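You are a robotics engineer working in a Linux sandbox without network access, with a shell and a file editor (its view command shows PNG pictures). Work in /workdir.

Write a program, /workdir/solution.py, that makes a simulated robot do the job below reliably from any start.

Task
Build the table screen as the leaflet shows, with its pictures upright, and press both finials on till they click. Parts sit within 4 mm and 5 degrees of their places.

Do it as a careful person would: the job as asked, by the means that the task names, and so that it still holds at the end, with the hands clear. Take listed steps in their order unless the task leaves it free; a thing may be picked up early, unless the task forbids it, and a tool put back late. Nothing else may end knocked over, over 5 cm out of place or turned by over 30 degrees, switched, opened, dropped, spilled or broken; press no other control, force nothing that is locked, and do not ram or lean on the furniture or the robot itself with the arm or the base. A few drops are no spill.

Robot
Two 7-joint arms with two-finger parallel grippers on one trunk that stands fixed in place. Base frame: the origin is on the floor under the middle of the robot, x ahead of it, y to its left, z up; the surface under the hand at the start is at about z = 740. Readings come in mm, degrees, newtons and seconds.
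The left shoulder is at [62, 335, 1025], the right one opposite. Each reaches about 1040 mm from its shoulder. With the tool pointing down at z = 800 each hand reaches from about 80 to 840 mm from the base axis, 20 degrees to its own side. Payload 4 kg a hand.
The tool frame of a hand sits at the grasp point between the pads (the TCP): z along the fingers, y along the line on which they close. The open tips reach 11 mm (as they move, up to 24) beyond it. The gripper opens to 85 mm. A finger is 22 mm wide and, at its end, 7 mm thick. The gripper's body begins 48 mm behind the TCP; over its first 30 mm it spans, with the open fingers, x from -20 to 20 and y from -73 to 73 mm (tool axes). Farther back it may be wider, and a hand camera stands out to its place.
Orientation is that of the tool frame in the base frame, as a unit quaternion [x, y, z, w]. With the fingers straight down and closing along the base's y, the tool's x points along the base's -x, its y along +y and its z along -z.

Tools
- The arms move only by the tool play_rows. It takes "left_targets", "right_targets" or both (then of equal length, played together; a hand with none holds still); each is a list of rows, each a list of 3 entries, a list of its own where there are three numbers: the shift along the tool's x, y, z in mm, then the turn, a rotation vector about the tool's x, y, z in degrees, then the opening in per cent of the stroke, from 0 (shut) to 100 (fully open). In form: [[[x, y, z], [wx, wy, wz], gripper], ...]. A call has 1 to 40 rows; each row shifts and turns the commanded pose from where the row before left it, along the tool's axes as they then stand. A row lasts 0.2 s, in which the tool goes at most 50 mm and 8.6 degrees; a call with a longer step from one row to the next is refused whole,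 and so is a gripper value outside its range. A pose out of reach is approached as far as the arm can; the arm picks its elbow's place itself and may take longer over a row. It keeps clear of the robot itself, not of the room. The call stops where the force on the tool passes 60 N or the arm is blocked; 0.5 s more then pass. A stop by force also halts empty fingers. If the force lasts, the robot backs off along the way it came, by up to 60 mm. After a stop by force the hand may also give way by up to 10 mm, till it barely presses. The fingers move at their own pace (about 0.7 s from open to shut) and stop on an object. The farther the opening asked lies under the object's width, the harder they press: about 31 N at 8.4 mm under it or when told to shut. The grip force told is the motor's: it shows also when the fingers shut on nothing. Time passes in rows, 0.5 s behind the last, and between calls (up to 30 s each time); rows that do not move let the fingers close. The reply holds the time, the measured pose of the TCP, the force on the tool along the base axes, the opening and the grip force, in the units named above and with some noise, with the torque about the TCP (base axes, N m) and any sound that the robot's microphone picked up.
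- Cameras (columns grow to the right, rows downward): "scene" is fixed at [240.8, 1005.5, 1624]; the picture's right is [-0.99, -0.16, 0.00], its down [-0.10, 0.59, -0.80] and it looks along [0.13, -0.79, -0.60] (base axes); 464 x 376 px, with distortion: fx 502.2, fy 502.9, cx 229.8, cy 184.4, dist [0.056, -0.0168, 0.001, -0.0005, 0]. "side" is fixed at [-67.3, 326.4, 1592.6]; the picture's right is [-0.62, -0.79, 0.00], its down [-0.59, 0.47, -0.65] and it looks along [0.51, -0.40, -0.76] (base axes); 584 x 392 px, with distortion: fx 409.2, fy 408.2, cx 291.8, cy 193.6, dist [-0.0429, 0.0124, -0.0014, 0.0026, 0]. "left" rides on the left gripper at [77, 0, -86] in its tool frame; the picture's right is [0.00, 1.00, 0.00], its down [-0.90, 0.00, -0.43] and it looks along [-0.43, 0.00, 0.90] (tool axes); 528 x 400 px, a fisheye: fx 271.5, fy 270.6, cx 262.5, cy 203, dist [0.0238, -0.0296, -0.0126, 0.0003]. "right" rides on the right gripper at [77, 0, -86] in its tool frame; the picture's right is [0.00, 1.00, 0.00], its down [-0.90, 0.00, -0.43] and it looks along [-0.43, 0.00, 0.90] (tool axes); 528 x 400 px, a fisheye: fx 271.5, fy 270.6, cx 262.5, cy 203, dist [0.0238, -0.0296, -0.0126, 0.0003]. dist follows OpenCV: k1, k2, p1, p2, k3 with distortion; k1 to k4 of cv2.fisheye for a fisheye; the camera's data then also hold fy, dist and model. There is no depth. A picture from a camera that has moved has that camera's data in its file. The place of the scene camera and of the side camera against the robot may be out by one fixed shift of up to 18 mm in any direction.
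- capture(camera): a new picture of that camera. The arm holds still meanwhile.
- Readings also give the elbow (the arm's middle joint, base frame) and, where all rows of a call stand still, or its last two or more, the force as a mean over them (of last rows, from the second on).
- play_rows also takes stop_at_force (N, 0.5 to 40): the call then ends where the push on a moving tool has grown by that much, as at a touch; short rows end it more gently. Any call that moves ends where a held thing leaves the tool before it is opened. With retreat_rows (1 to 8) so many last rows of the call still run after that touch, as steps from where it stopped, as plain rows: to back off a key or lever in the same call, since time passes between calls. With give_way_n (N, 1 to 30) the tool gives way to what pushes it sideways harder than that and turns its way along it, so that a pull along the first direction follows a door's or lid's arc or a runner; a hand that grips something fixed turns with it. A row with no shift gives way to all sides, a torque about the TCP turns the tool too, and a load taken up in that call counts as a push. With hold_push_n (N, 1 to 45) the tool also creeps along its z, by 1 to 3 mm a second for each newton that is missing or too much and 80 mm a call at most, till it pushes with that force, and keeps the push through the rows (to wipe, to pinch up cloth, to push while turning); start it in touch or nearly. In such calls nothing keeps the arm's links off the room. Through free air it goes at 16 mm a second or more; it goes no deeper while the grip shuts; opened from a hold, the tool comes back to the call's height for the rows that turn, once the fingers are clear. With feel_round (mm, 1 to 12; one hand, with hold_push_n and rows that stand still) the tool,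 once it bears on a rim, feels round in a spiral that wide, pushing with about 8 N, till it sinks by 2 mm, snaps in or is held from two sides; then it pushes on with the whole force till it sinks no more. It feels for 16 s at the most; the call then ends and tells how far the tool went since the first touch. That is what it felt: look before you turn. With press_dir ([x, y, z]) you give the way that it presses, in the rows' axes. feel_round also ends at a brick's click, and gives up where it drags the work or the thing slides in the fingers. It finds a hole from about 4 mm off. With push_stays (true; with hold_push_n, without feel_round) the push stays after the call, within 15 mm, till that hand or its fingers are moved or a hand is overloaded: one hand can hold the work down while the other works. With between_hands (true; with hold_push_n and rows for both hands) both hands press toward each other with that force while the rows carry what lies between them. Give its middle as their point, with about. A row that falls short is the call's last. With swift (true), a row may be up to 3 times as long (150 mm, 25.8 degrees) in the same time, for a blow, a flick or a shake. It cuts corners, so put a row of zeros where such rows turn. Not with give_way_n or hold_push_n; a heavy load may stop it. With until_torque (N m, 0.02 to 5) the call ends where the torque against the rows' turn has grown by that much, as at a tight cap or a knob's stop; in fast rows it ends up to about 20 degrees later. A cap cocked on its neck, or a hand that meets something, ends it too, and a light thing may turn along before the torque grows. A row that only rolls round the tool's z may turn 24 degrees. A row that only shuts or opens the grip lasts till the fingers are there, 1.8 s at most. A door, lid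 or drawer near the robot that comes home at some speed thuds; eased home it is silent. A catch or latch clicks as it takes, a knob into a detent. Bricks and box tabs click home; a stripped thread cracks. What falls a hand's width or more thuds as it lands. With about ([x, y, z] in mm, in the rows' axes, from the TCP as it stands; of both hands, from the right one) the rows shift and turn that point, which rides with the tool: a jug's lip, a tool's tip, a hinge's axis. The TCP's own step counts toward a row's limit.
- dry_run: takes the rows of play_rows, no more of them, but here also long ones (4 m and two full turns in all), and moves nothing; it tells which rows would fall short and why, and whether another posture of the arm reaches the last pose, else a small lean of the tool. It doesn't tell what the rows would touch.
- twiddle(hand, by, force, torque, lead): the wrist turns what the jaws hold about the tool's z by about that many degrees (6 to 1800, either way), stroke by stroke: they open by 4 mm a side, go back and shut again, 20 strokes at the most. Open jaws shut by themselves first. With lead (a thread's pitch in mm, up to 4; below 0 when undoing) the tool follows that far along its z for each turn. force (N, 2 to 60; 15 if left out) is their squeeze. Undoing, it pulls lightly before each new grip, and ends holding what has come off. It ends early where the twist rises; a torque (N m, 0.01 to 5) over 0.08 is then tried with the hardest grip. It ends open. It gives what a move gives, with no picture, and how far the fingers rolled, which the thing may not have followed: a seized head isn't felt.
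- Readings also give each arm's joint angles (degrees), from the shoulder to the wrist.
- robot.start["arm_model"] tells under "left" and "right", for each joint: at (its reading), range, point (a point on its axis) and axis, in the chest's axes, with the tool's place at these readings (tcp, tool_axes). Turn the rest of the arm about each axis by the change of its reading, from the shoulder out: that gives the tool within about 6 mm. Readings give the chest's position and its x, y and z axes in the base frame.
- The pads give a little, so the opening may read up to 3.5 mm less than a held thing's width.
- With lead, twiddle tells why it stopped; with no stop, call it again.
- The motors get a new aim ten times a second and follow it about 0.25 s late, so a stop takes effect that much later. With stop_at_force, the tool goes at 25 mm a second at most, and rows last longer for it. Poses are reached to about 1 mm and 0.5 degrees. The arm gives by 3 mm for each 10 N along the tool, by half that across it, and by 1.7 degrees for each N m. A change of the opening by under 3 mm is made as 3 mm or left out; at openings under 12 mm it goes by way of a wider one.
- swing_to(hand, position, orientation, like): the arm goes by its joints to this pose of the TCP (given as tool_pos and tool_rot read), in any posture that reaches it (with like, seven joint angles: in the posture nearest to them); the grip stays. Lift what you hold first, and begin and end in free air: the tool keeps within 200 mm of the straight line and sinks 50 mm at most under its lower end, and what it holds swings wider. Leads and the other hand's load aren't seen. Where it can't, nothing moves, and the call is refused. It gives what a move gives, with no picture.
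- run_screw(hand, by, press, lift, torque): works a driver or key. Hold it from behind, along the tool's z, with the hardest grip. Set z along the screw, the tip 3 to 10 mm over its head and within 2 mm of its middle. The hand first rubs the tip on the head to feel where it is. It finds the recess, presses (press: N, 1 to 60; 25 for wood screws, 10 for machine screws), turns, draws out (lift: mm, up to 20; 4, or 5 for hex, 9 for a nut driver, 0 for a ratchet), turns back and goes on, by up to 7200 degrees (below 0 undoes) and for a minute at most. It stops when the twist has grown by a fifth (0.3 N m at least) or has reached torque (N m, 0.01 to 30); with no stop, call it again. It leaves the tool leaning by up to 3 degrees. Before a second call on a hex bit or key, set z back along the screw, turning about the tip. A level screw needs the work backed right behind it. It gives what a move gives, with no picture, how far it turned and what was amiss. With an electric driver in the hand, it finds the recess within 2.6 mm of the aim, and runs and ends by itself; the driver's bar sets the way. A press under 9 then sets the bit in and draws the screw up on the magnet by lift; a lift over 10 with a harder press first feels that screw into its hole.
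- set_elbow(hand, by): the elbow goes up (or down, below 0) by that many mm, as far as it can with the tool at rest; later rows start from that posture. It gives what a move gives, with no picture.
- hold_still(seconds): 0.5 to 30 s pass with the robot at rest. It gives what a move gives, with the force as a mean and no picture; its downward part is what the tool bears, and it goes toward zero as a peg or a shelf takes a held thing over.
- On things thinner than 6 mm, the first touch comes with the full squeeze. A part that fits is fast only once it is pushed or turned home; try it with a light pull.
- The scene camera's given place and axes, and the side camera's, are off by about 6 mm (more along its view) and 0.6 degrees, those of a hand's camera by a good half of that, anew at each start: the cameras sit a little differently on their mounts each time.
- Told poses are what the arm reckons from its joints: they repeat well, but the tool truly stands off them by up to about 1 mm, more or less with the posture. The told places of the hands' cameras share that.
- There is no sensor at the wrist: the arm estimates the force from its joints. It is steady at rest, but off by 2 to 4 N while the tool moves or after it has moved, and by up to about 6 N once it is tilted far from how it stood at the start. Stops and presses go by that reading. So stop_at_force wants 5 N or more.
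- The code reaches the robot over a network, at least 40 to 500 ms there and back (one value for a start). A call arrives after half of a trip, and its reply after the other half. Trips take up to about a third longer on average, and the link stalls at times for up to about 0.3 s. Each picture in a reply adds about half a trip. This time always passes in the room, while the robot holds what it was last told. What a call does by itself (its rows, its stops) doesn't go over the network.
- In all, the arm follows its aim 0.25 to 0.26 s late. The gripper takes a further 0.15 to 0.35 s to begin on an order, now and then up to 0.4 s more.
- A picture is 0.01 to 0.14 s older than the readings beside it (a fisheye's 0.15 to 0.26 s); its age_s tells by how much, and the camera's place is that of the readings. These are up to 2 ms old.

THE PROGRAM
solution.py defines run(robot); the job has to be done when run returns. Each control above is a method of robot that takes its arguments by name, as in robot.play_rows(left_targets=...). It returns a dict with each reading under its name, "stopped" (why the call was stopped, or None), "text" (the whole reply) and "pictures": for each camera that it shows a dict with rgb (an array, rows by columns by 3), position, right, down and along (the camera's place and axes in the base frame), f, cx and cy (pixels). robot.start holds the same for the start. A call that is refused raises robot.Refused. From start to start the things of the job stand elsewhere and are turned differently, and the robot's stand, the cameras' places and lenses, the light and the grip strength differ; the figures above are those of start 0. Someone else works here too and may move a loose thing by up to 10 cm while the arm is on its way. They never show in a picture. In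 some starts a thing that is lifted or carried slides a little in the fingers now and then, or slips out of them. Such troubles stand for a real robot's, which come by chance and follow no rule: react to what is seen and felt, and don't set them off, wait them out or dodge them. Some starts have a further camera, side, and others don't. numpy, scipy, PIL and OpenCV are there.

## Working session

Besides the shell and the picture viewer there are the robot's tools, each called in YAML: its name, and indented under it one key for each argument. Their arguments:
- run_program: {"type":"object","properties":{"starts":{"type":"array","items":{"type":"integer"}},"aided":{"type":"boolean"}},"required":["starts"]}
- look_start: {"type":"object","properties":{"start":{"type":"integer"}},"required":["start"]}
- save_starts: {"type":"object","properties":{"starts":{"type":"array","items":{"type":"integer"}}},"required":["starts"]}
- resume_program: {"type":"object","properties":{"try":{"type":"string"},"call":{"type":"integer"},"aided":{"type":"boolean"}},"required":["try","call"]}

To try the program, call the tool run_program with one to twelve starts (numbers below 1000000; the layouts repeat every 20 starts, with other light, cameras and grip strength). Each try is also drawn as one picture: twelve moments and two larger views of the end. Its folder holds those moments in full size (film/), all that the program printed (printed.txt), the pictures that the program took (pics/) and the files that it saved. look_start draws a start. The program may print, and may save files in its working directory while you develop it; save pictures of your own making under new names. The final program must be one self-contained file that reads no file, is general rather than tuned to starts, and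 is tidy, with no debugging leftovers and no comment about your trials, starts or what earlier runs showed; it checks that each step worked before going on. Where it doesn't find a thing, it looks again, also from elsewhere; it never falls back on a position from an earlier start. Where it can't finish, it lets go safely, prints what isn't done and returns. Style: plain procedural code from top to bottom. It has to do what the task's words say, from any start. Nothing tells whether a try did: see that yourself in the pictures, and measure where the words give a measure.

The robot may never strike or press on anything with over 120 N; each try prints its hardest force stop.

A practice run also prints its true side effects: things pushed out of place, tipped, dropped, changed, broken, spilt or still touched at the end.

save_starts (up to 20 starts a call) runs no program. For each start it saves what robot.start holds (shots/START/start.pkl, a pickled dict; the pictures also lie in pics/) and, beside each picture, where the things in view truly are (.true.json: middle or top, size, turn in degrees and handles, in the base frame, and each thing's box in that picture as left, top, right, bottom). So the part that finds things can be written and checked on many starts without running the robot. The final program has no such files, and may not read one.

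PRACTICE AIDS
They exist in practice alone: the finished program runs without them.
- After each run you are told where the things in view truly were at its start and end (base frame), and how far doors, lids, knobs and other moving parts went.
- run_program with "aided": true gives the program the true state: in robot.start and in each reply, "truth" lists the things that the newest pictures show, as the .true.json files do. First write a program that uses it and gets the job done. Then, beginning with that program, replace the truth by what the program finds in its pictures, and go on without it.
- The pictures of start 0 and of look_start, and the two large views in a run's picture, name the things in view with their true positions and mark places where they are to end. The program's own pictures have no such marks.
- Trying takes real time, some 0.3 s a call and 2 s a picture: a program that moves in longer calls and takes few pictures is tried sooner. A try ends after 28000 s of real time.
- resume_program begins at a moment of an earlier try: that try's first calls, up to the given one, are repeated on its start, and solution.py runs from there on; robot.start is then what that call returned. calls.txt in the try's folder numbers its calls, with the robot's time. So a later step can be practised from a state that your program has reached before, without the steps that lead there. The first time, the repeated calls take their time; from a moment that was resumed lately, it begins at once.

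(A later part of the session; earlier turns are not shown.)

View /workdir/v/a.png

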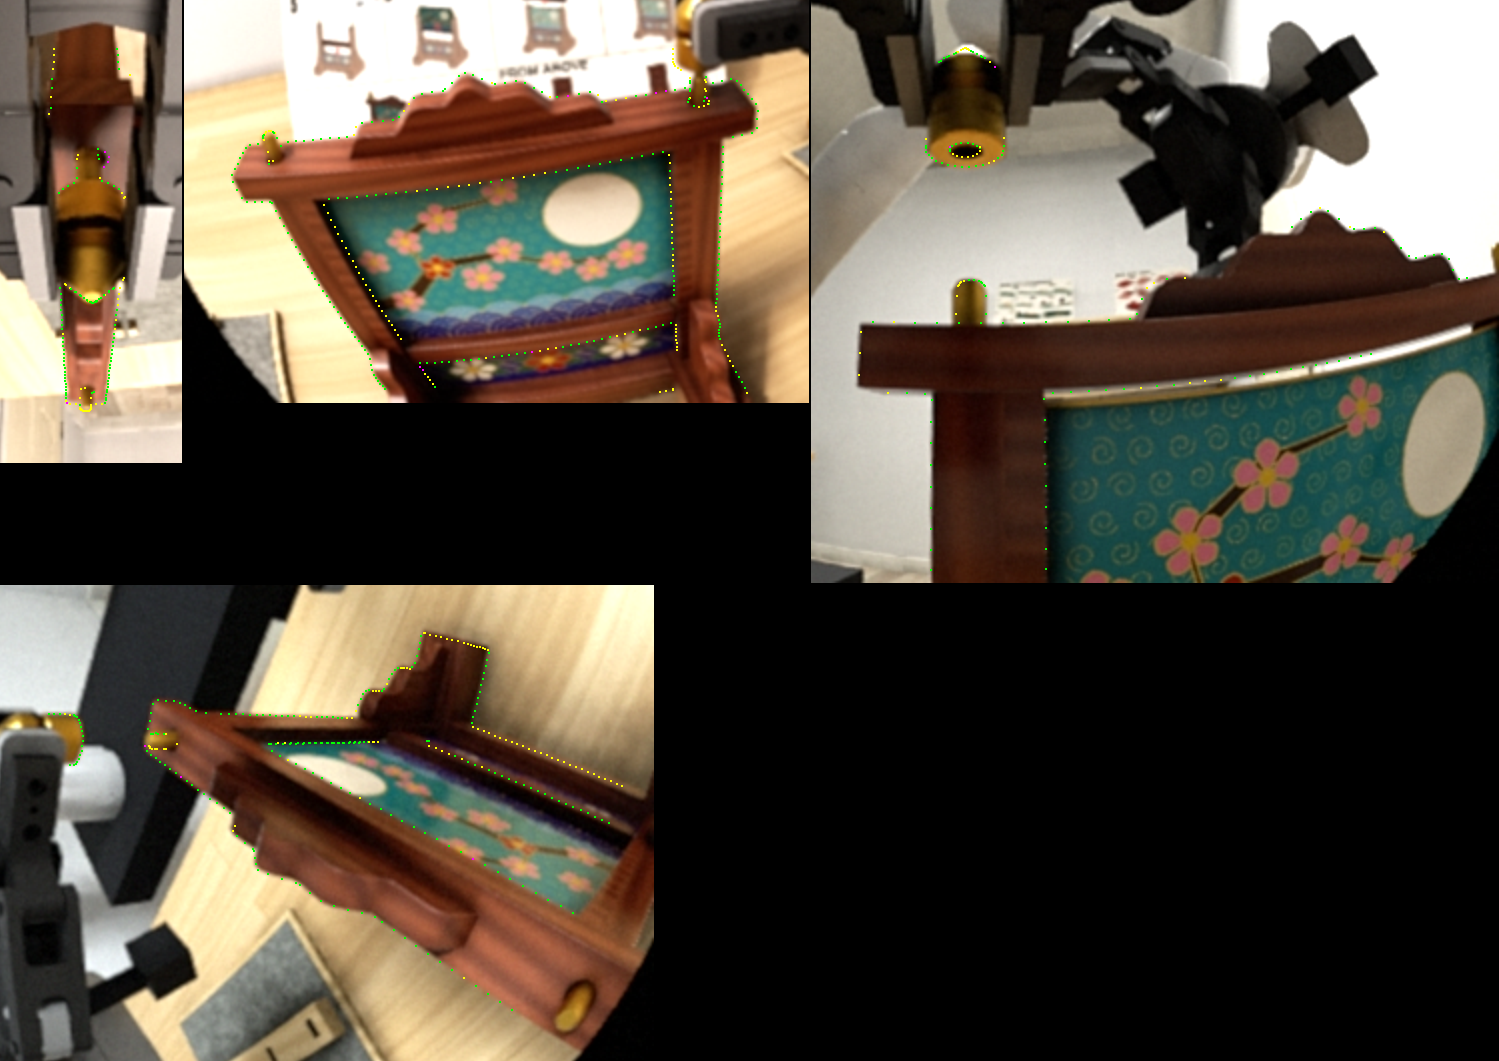

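```bash
cd /workdir && cat > /tmp/ed.py <<'E'
def sub(p,a,b):
    s=open(p).read(); assert s.count(a)==1,(p,a,s.count(a)); open(p,'w').write(s.replace(a,b))
def cut(p,a,b,new):
    s=open(p).read(); i=s.index(a); j=s.index(b,i) if b else len(s); open(p,'w').write(s[:i]+new+s[j:])
A,B,C,D,E,F=['/workdir/src/'+n for n in('a_shapes.py','b_vision.py','c_motion.py','d_finding.py','e_grasping.py','f_building.py')]
E
cp /tmp/ed.py tools/ed.py; python3 - <<'E'
exec(open('/workdir/tools/ed.py').read())
sub(F,"max(shares[0], np.mean(shares)) > 0.35","max(shares[0], np.mean(sorted(shares)[-3:])) > 0.38")
s=open(F).read(); a=s.index("def best_of"); b=s.index("def between_pads"); bo=s[a:b]; open(F,'w').write(s[:a]+s[b:])
sub(D,"def calibrate(views):",bo+"def calibrate(views):")
cut(F,"def sits_in","def seat_part",'''def check_seat(robot, hand, item, seat):
    item["pose"] = the_base()["pose"] @ seat
    if not sits_in(look_at_frame(robot, hand), item, seat):
        raise Trouble(f"the {item['kind']} does not sit in its place")


''')
sub(D,"def find_loose(",'''def sits_in(views, item, seat):
    """Whether the pictures show this part home in its seat; if so it counts as seated from now on."""
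    place = the_base()["pose"] @ seat
    share = best_of(views, item, [shift(z=up) @ place for up in (0, 7, 14, 22)], (place, [0.2, 0.2, 3, 0.05, 1.5, 0.1]))
    step = step_between(place, item["pose"])
    if share < 0.35 or abs(step[2]) > 3 or np.linalg.norm(step[:2]) > 3 or np.linalg.norm(step[3:5]) > 4:
        return False
    item["seat"], item["pose"] = seat, place
    return True


def find_loose(''')
sub(D,'''    slots += [(item["kind"], item["pose"]) for item in old if item["kind"] in RESTS and "seat" not in item]
''','''    else:
        kind, seat = SEATS[len(seated())]
        item = thing(kind, the_base()["pose"] @ seat)
        if kind != "finial" and sits_in(nearest_views(views, middle_of(item)), item, seat):
            scene.append(item)
    slots += [(item["kind"], item["pose"]) for item in old if item["kind"] in RESTS and "seat" not in item]
''')
sub(F,'''            for item in loose:
                if kind != "finial" and sits_in(item, seat):
                    item["seat"] = inverse(the_base()["pose"]) @ likest(item, the_base()["pose"] @ seat)
                    return
''','')
sub(F,'''        kind, seat = SEATS[len(seated())]
        try:
''','''        try:
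''')
sub(F,'''            fit_part(robot, kind, seat)
''','''            fit_part(robot, *SEATS[len(seated())])
''')
E
cat > tools/evals.py <<'E'
import sys; sys.path.insert(0,'/workdir/tools')
from dbg import *
from multiprocessing import Pool
def one(run):
    m=module(); spy(m); R=Run(m,run); out=[]; bo=m.best_of; got={}
    def best_of(v,it,g,f): got['s']=bo(v,it,g,f); got['d']=m.step_between(g[0],it['pose']); return got['s']
    m.best_of=best_of
    for sn in R.snaps('check_seat'):
        a=R.restore(sn); got.clear()
        try: m.check_seat(R,*a); r=''
        except m.Trouble as e: r=str(e)
        t=R.true(a[1])
        out.append((run,sn[1],a[1]['kind'],got.get('s',0),got.get('d',np.zeros(6)),r,t and (t['tilt'],t['foot_top_z'])))
    return out
if __name__=='__main__':
    O=sum(Pool(2).map(one,sys.argv[1:]),[])
    for k in dict.fromkeys(o[2] for o in O):
        X=[o for o in O if o[2]==k and not o[5]]; print(k.ljust(13),len(X),'share',np.sort([o[3] for o in X])[:4],'max',np.abs([o[4] for o in X]).max(0))
    for o in O:
        if o[5]: print(*o)
E
export OMP_NUM_THREADS=1 OPENBLAS_NUM_THREADS=1; time python3 tools/evals.py 017_start{1,4,5,6,12,19}
```

```text
brace         24 share [0.55 0.55 0.62 0.62] max [0.11 0.06 1.79 0.   0.96 0.  ]
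post          12 share [0.72 0.73 0.75 0.76] max [0.07 0.26 0.97 0.04 0.3  0.01]
narrow panel  6 share [0.85 0.85 0.88 0.93] max [0.02 0.39 0.72 0.02 0.49 0.11]
middle rail   6 share [0.62 0.64 0.64 0.64] max [0.07 0.06 0.72 0.   0.33 0.01]
plum panel    13 share [0.89 0.91 0.94 0.94] max [0.05 0.47 0.46 0.05 0.38 0.17]
top rail      3 share [0.82 0.84 0.89] max [0.11 0.34 0.25 0.   0.08 0.08]
finial        4 share [0.58 0.76 0.83 0.85] max [0.12 0.44 1.21 0.01 1.39 0.  ]
real	0m11.171s
user	0m21.202s
sys	0m0.304s
```

```bash
cd /workdir && cat > /tmp/t14.py <<'E'
import sys; sys.path.insert(0,'/workdir/tools')
from dbg import *
from multiprocessing import Pool
def one(run):
    m=module(); spy(m); R=Run(m,run); out=[]; bo=m.best_of; got={}
    def best_of(v,it,g,f): got['s']=bo(v,it,g,f); got['d']=m.step_between(g[0],it['pose']); return got['s']
    m.best_of=best_of
    for sn in R.snaps('check_seat'):
        a=R.restore(sn); m.check_seat(R,*a)
        if len(m.seated())==12: continue
        kind,seat=m.SEATS[len(m.seated())]; it=m.thing(kind,seat)
        r=m.sits_in(m.VIEWS,it,seat)
        out.append((run,sn[1],kind,got['s'],got['d'],r))
    return out
if __name__=='__main__':
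    O=sum(Pool(2).map(one,sys.argv[1:]),[])
    for k in dict.fromkeys(o[2] for o in O):
        X=[o for o in O if o[2]==k]; print(k.ljust(13),len(X),'share',np.sort([o[3] for o in X])[-5:])
    for o in O:
        if o[5]: print(*o)
E
export OMP_NUM_THREADS=1 OPENBLAS_NUM_THREADS=1; python3 /tmp/t14.py 017_start{1,4,5,6,12,19}
sed -i 's/^    if .seat. in it: continue/    if "seat" in it: continue\n    it["pose"]=m.frame(it["pose"][:3,3],it["pose"][:3,2],np.cross(m.UP,it["pose"][:3,2])) if it["kind"]=="finial" else it["pose"]/' tools/why.py;  python3 tools/why.py 017_start4 521
```

```text
brace         18 share [0.13 0.13 0.15 0.15 0.17]
post          12 share [0.06 0.11 0.12 0.13 0.18]
narrow panel  6 share [0.11 0.11 0.15 0.19 0.19]
middle rail   6 share [0.37 0.41 0.42 0.42 0.46]
plum panel    6 share [0.35 0.35 0.35 0.37 0.46]
top rail      13 share [0.21 0.22 0.22 0.23 0.25]
finial        6 share [0.02 0.05 0.1  0.11 0.12]
017_start5 290 middle rail 0.37156094949237245 [-0.   -0.01 -2.68 -0.   -0.57  0.  ] True
017_start5 336 plum panel 0.35023355885722113 [ 0.    0.21 -2.77 -0.02 -0.24  0.05] True
017_start12 275 middle rail 0.40719701001183767 [ 0.01  0.05 -2.94 -0.   -0.23  0.01] True
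017_start19 327 plum panel 0.3547182779923484 [ 0.03  0.15 -0.64 -0.02  1.58 -0.03] True
survey 521
[ 618.58 -213.46  750.86] [ 0.77 -0.33 -0.54] [('post board', np.float64(-0.8), array([131.08,  62.23,  10.86]), array([ 0.76, -0.35, -0.54]))]
right 4.0 False -0.84 0.1 [-0.7 -0.8 -0.3] inf
right 4.5 False -0.84 0.1 [-0.7 -0.8 -0.3] inf
right 26.5 True -0.97 -0.7 [ 0.1 -0.6 -0. ] 1.0
right 32.5 True -0.94 0.6 [1.9 1.5 1. ] 1.0
right 53.5 True -0.97 -0.5 [0.9 0.  0.1] 1.0
right 58.5 True -0.94 -0.8 [ 1.1  0.2 -0.3] 1.0
right 59.5 True -0.94 1.2 [3.1 2.2 1.7] 1.0
right 86.5 True -0.94 0.5 [2.3 1.6 1.1] 1.0
right 107.5 True -0.97 -0.1 [1.3 0.4 0.3] 1.0
right 112.5 True -0.94 -0.3 [1.4 0.6 0.1] 1.0
```

```bash
cd /workdir && python3 - <<'E'
exec(open('/workdir/tools/ed.py').read())
sub(D,'''(0, 7, 14, 22)], (place, [0.2, 0.2, 3, 0.05, 1.5, 0.1]))
    step = step_between(place, item["pose"])
    if share < 0.35 or abs''','''range(0, 50, 7)], (place, [0.2, 0.2, 3, 0.05, 1.5, 0.1]))
    step, least = step_between(place, item["pose"]), SURE_MATCH if item["kind"] in ("middle rail", "plum panel") else MATCH
    if share < least or abs''')
sub(D,'if kind != "finial" and sits_in(','if (kind != "finial" or clicked()) and sits_in(')
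cut(F,"def clicked","def press_till_click","")
sub(C,"def move(robot","""def clicked():
    return any("snap" in sound or "click" in sound for sound in sounds[-1:])


def move(robot""")
sub(D,'for kind, seat in SEATS[len(seated()):][:not first_time]]','for kind, seat in SEATS[len(seated()):][:not first_time]]')
sub(D,'def best_match(kind, views, guesses, riders=()):','def best_match(kind, views, guesses, riders=()):')
sub(D,'(False, True)[:1 + (kind in RESTS)]','(False, True) if kind in RESTS and len(views) > 1 else (False,)')
cut(F,"def build(robot):","def finish",'''def build(robot):
    """Works through the leaflet; after a mishap it looks afresh and goes on from what it sees."""
    mishaps, must_look = 0, True
    while len(seated()) < len(SEATS) and mishaps < 8:
        done = len(seated())
        try:
            if must_look:
                survey(robot, (0, 0, 25, -25)[mishaps % 4])
            else:
                fit_part(robot, *SEATS[done])
            mishaps, must_look = mishaps * (len(seated()) == done), False
        except (Trouble, robot.Refused) as trouble:
            print(f"Trying again: {trouble}")
            mishaps += 1
            must_look = must_look or holder() is None or mishaps % 3 == 0


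''')
cut(E,"# A finial that lies against","STAND_OFF = ","")
sub(E,"STAND_OFF = 65.0\n","STAND_OFF = 65.0\nfailed_holds = []\n")
sub(E,"enumerate(HOLDS[kind] + ROUGH_HOLDS.get(kind, []))","enumerate(HOLDS[kind])")
sub(E,'''                found.append({"cost": cost, "pose": pose, "width": width, "point": np.array(point, float),
                              "rough": rank >= len(HOLDS[kind])})
''','''                found.append({"cost": cost, "pose": pose, "width": width, "point": np.array(point, float), "rough": False})
''')
sub(E,"def present_grasp(hand):",'''def pinches(item):
    """Rough holds from above, the best first. They only serve to lift a part out of a tight spot."""
    found, others, half = [], things_about(item), item["shape"]["half"]
    points, lengthwise = carry(item["pose"], item["shape"]["points"]), heading(item["pose"][:3, half.argmax()])
    for yaw, aside, lean in product(range(0, 180, 15), (0, 0.25, -0.25, 0.5, -0.5), (0, 10, -10)):
        tool = tool_at(*middle_of(item), lengthwise + yaw, lean) @ shift(aside * half.max())
        between = carry(inverse(tool), points)
        between = between[abs(between[:, 0]) < 11]
        if not len(between):
            continue
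        first, second = (between[side * between[:, 1] > (side * between[:, 1]).max() - 0.7].mean(0) for side in SIDES)
        width, slant = np.ptp(between[:, 1]), np.linalg.norm(unit(second - first)[::2])
        for bite in (7, 5, 3) if width < 70 and slant < 0.4 and max(abs(first[0]), abs(second[0])) < 9.5 else ():
            pose = tool @ shift(0, (first[1] + second[1]) / 2, max(first[2], second[2]) + bite - tip_reach(width))
            room = clearance(hand_at(pose, width + 8), others)
            if room > 0.8 and clearance(hand_at(pose, width + 8), [item]) > 2:
                cost = 10 * slant + 8 * abs(aside) + abs(lean) / 10 - bite - 2 * min(room, 4)
                found += [{"cost": cost, "pose": inverse(item["pose"]) @ pose @ same, "width": width,
                           "point": item["shape"]["middle"], "rough": True} for same in HALF_TURNS]
    return sorted(found, key=lambda grasp: grasp["cost"])


def present_grasp(hand):''')
cut(E,"def room_to_take","def hands_for",'''def room_to_take(hand, item, grasp):
    """The opening with which the hand can get at a part in this way and how awkward that is, or None."""
    pose, others = grasp_pose(item, grasp), things_about(item)
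    if pose[2, 2] > -0.5 or clearance(hand_at(pose, grasp["width"]), others) < 0.8:
        return None
    failures = sum(np.all(np.array(gap(pose @ same, one)) < (3, 10)) for one in failed_holds for same in HALF_TURNS)
    for spare in (16, 10, 6):
        if all(clearance(hand_at(one, grasp["width"] + spare), others) > 1.2 for one in way_in(pose)):
            effort = strain(hand, [way_in(pose)[-1], pose, shift(z=STAND_OFF) @ pose], others)
            return (grasp["width"] + spare, effort + (16 - spare) / 4 + 6 * failures) if effort < np.inf else None
    return None


''')
sub(E,'''        if not -(14 if grasp["rough"] else 3.5) < arm["width"] - grasp["width"] < 2.5:''','''        if not (4 if grasp["rough"] else grasp["width"] - 3.5) < arm["width"] < grasp["width"] + 2.5:''')
sub(E,'''    except Trouble:
        let_go(robot, hand, opening)
        raise
    arm["held"]''','''    except Trouble:
        failed_holds.append(pose)
        let_go(robot, hand, opening)
        raise
    arm["held"]''')
sub(E,'''    unsure = kind in ("finial", "middle rail")
''','''    unsure = not in_rack(item)
''')
sub(E,'''        distance, angle = look_closely(robot, hand, item)
        unsure = distance > 8 or angle > 15
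        if unsure and any(kind == part for slots in RACKS.values() for part, _ in slots):
''','''        racked = in_rack(item)
        distance, angle = look_closely(robot, hand, item)
        unsure = distance > 8 or angle > 15
        if unsure and racked:
''')
sub(E,'''def pick_up(robot''','''def in_rack(item):
    return any(kind == item["kind"] and gap(item["pose"], board["pose"] @ slot)[0] < 10 and item["pose"][2, 2] > 0.99
               for board in scene for kind, slot in RACKS.get(board["kind"], ()))


def pick_up(robot''')
sub(E,"lambda: [item[\"pose\"]], 0.45)","lambda: [item[\"pose\"]], MATCH)")
cut(F,"def ways_to_take","def watching_poses",'''def ways_to_take(item, holds):
    return [(grasp["cost"] + extra, hand, grasp) for extra, hand in zip((0, 4), hands_for(item)) for grasp in holds]


def direct_grasp(item, seat):
    """The best (hand, grasp, opening) for taking a part and seating it without a change of hold, or None."""
    best, least = None, np.inf
    for cost, hand, grasp in ways_to_take(item, grasps(item["kind"])):
        room = cost < least and room_to_take(hand, item, grasp)
        way = room and cost + room[1] < least and way_to_seat(hand, item, seat, grasp)
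        if way and cost + room[1] + way[2] < least:
            best, least = (hand, grasp, room[0]), cost + room[1] + way[2]
    return best


def open_grasps(item, holds):
    """Some (hand, grasp, opening) with which a part can be taken, the best first."""
    rooms = ((cost, hand, grasp, room_to_take(hand, item, grasp)) for cost, hand, grasp in ways_to_take(item, holds))
    found = islice((one for one in rooms if one[3]), 40)
    return [(hand, grasp, room[0]) for _, hand, grasp, room in sorted(found, key=lambda one: one[0] + 3 * one[3][1])]


def choose_grasp(item, seat):
    """A direct grasp; else one from which the other hand can take over; else any that is good for moving the part."""
    choice = direct_grasp(item, seat)
    if choice:
        return choice
    choices = open_grasps(item, grasps(item["kind"]))
    for hand, grasp, opening in choices[:8]:
        if next(takeovers(hand, item, seat, grasp), None):
            return hand, grasp, opening
    choices = [one for one in choices if grasp_pose(item, one[1])[2, 2] < -0.98] or open_grasps(item, pinches(item))
    if not choices:
        raise Trouble(f"there is no way to take the {item['kind']}")
    return choices[0]


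''')
sub(F,'''        if (not grasp["rough"] and apart(hand_at(hold''','''        if (apart(hand_at(hold''')
E
cat > tools/why.py <<'E'
import sys; sys.path.insert(0,'tools')
from dbg import *
m=module(); R=Run(m,sys.argv[1]); call=int(sys.argv[2])
sn=[x for x in R.S if x[1]>=call][0]; print(sn[0],sn[1]); R.restore(sn)
for it in m.of_kind(sys.argv[3] if len(sys.argv)>3 else 'finial'):
    if 'seat' in it: continue
    if it['kind']=='finial': it["pose"]=m.frame(it["pose"][:3,3],it["pose"][:3,2],np.cross(m.UP,it["pose"][:3,2]))
    others=m.things_about(it)
    print(m.middle_of(it), it['pose'][:3,2], [(o['kind'],round(m.distance_between(o,it),1),m.carry(m.inverse(o['pose']),m.middle_of(it)),it['pose'][:3,2]@o['pose'][:3,:3]) for o in others if m.distance_between(o,it)<30 and o['kind']!='table'])
    t=time.time(); P=m.pinches(it); print(len(P),time.time()-t)
    for h,g,op in m.open_grasps(it,P)[:4]:
        pose=m.grasp_pose(it,g); print(h,round(g['cost'],1),round(g['width'],1),op,round(m.clearance(m.hand_at(pose,op),others),1),'closing',pose[:3,1]@it['pose'][:3,:3],'tip',m.carry(m.inverse(it['pose'])@pose,m.tip_reach(g['width'])*m.Z))
    try: c=m.choose_grasp(it,m.SEATS[len(m.seated())][1]); print('choice',c[0],c[1]['cost'],c[1]['rough'],time.time()-t)
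    except m.Trouble as e: print(e)
E
python3 tools/why.py 017_start4 521; python3 tools/why.py 017_start5 459;  python3 tools/why.py 017_start12 548
```

```text
survey 521
[ 618.58 -213.46  750.86] [ 0.77 -0.33 -0.54] [('post board', np.float64(-0.8), array([131.08,  62.23,  10.86]), array([ 0.76, -0.35, -0.54]))]
16 0.25785040855407715
right -4.5 18.0 33.999999999960586 2.5 closing [ 0.  1. -0.] tip [ 2.41 -0.   11.71]
right -4.5 18.0 33.999999999960586 2.5 closing [-0. -1.  0.] tip [ 2.41 -0.   11.71]
right -3.6 18.0 33.99999999996059 1.5 closing [ 0.  1. -0.] tip [ 1.88 -0.   15.27]
right -3.6 18.0 33.99999999996059 1.5 closing [-0. -1.  0.] tip [ 1.88 -0.   15.27]
choice right -4.510697004354677 True 0.8578457832336426
look_closely 461
[ 645.66 -313.33  749.25] [-0.26  0.97  0.02] [('post board', np.float64(19.0), array([150.81,  39.49,   9.25]), array([-0.37,  0.93,  0.02]))]
608 0.3175177574157715
right -12.9 29.2 45.16309643196371 5.9 closing [-0.02 -0.   -1.  ] tip [ 5.25  0.   14.38]
right -12.9 29.2 45.16309643196371 5.9 closing [0.02 0.   1.  ] tip [ 5.25  0.   14.38]
right -12.8 30.5 46.50889610392596 3.2 closing [-0.02 -0.26 -0.97] tip [ 5.23 -0.27 13.37]
right -12.8 30.5 46.50889610392596 3.2 closing [0.02 0.26 0.97] tip [ 5.23 -0.27 13.37]
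choice right 1.0 False 0.898841381072998
[ 513.9  -381.6   758.25] [-0.81  0.58  0.02] [('post board', np.float64(0.0), array([ 28.6 , -44.69,  18.25]), array([-0.88,  0.48,  0.02]))]
176 0.19885873794555664
right -13.0 18.0 33.99999999996404 2.8 closing [0. 1. 0.] tip [ 5.03  0.   14.39]
right -13.0 18.0 33.99999999996404 2.8 closing [-0. -1.  0.] tip [ 5.03  0.   14.39]
right -12.3 18.0 33.99999999996404 2.8 closing [0. 1. 0.] tip [ 7.03  0.   14.35]
right -12.3 18.0 33.99999999996404 2.8 closing [-0. -1.  0.] tip [ 7.03  0.   14.35]
choice right 0.0 False 0.6013956069946289
look_closely 550
[ 411.41 -425.75  750.3 ] [0.92 0.39 0.09] [('post board', np.float64(1.4), array([-134.43, -105.19,   10.3 ]), array([0.92, 0.39, 0.09]))]
90 0.24234676361083984
right -9.4 18.0 33.99999999996396 3.1 closing [-0.  1. -0.] tip [6.85 0.   6.57]
right -9.4 18.0 33.99999999996396 3.1 closing [ 0. -1.  0.] tip [6.85 0.   6.57]
right -7.9 18.0 33.99999999996396 3.1 closing [-0.  1. -0.] tip [4.86 0.   6.75]
right -7.9 18.0 33.99999999996396 3.1 closing [ 0. -1.  0.] tip [4.86 0.   6.75]
choice right -9.38177945181405 True 1.0950291156768799
```

```bash
cd /workdir && wc -l src/*.py && ls tools runs | head -80 && cat tools/mockall.sh tools/build.sh
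```

```text
  278 src/a_shapes.py
  169 src/b_vision.py
  388 src/c_motion.py
  301 src/d_finding.py
  253 src/e_grasping.py
  410 src/f_building.py
 1799 total
runs:
002_start4
003_start0
004_start0
005_start0
006_start0
007_start0
008_start0
008_start3
009_start1
009_start10
009_start11
009_start12
009_start13
009_start2
009_start4
009_start5
009_start6
009_start7
009_start8
009_start9
010_start14
010_start15
010_start16
010_start17
010_start18
010_start19
011_start2
011_start3
011_start8
011_start9
012_start0
012_start1
012_start10
012_start12
012_start13
012_start17
012_start19
012_start4
012_start5
012_start6
012_start7
012_start8
013_start12
014_start12
015_start12
016_start1
016_start12
016_start19
016_start4
016_start5
016_start6
017_start1
017_start12
017_start19
017_start4
017_start5
017_start6

tools:
build.sh
calls.py
dbg.py
ed.py
evalm.py
evals.py
frame.py
kin0.py
lib0.py
lib1.py
ls.py
m1.py
m2.py
meas.py
mock.py
mockall.sh
mont.py
moved.py
notes.sh
plan.py
#!/bin/bash
cd /workdir; export OMP_NUM_THREADS=1 OPENBLAS_NUM_THREADS=1
echo ${@:-$(seq 0 19)} | tr ' ' '\n' | xargs -P 2 -n 1 python3 tools/mock.py 2>&1
#!/bin/bash
# usage: build.sh [extra.py]  -> solution.py with recorder
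cd /workdir; cat src/[a-z]_*.py $1 tools/rec.py > solution.py; python3 -m py_compile solution.py && wc -l solution.py
```

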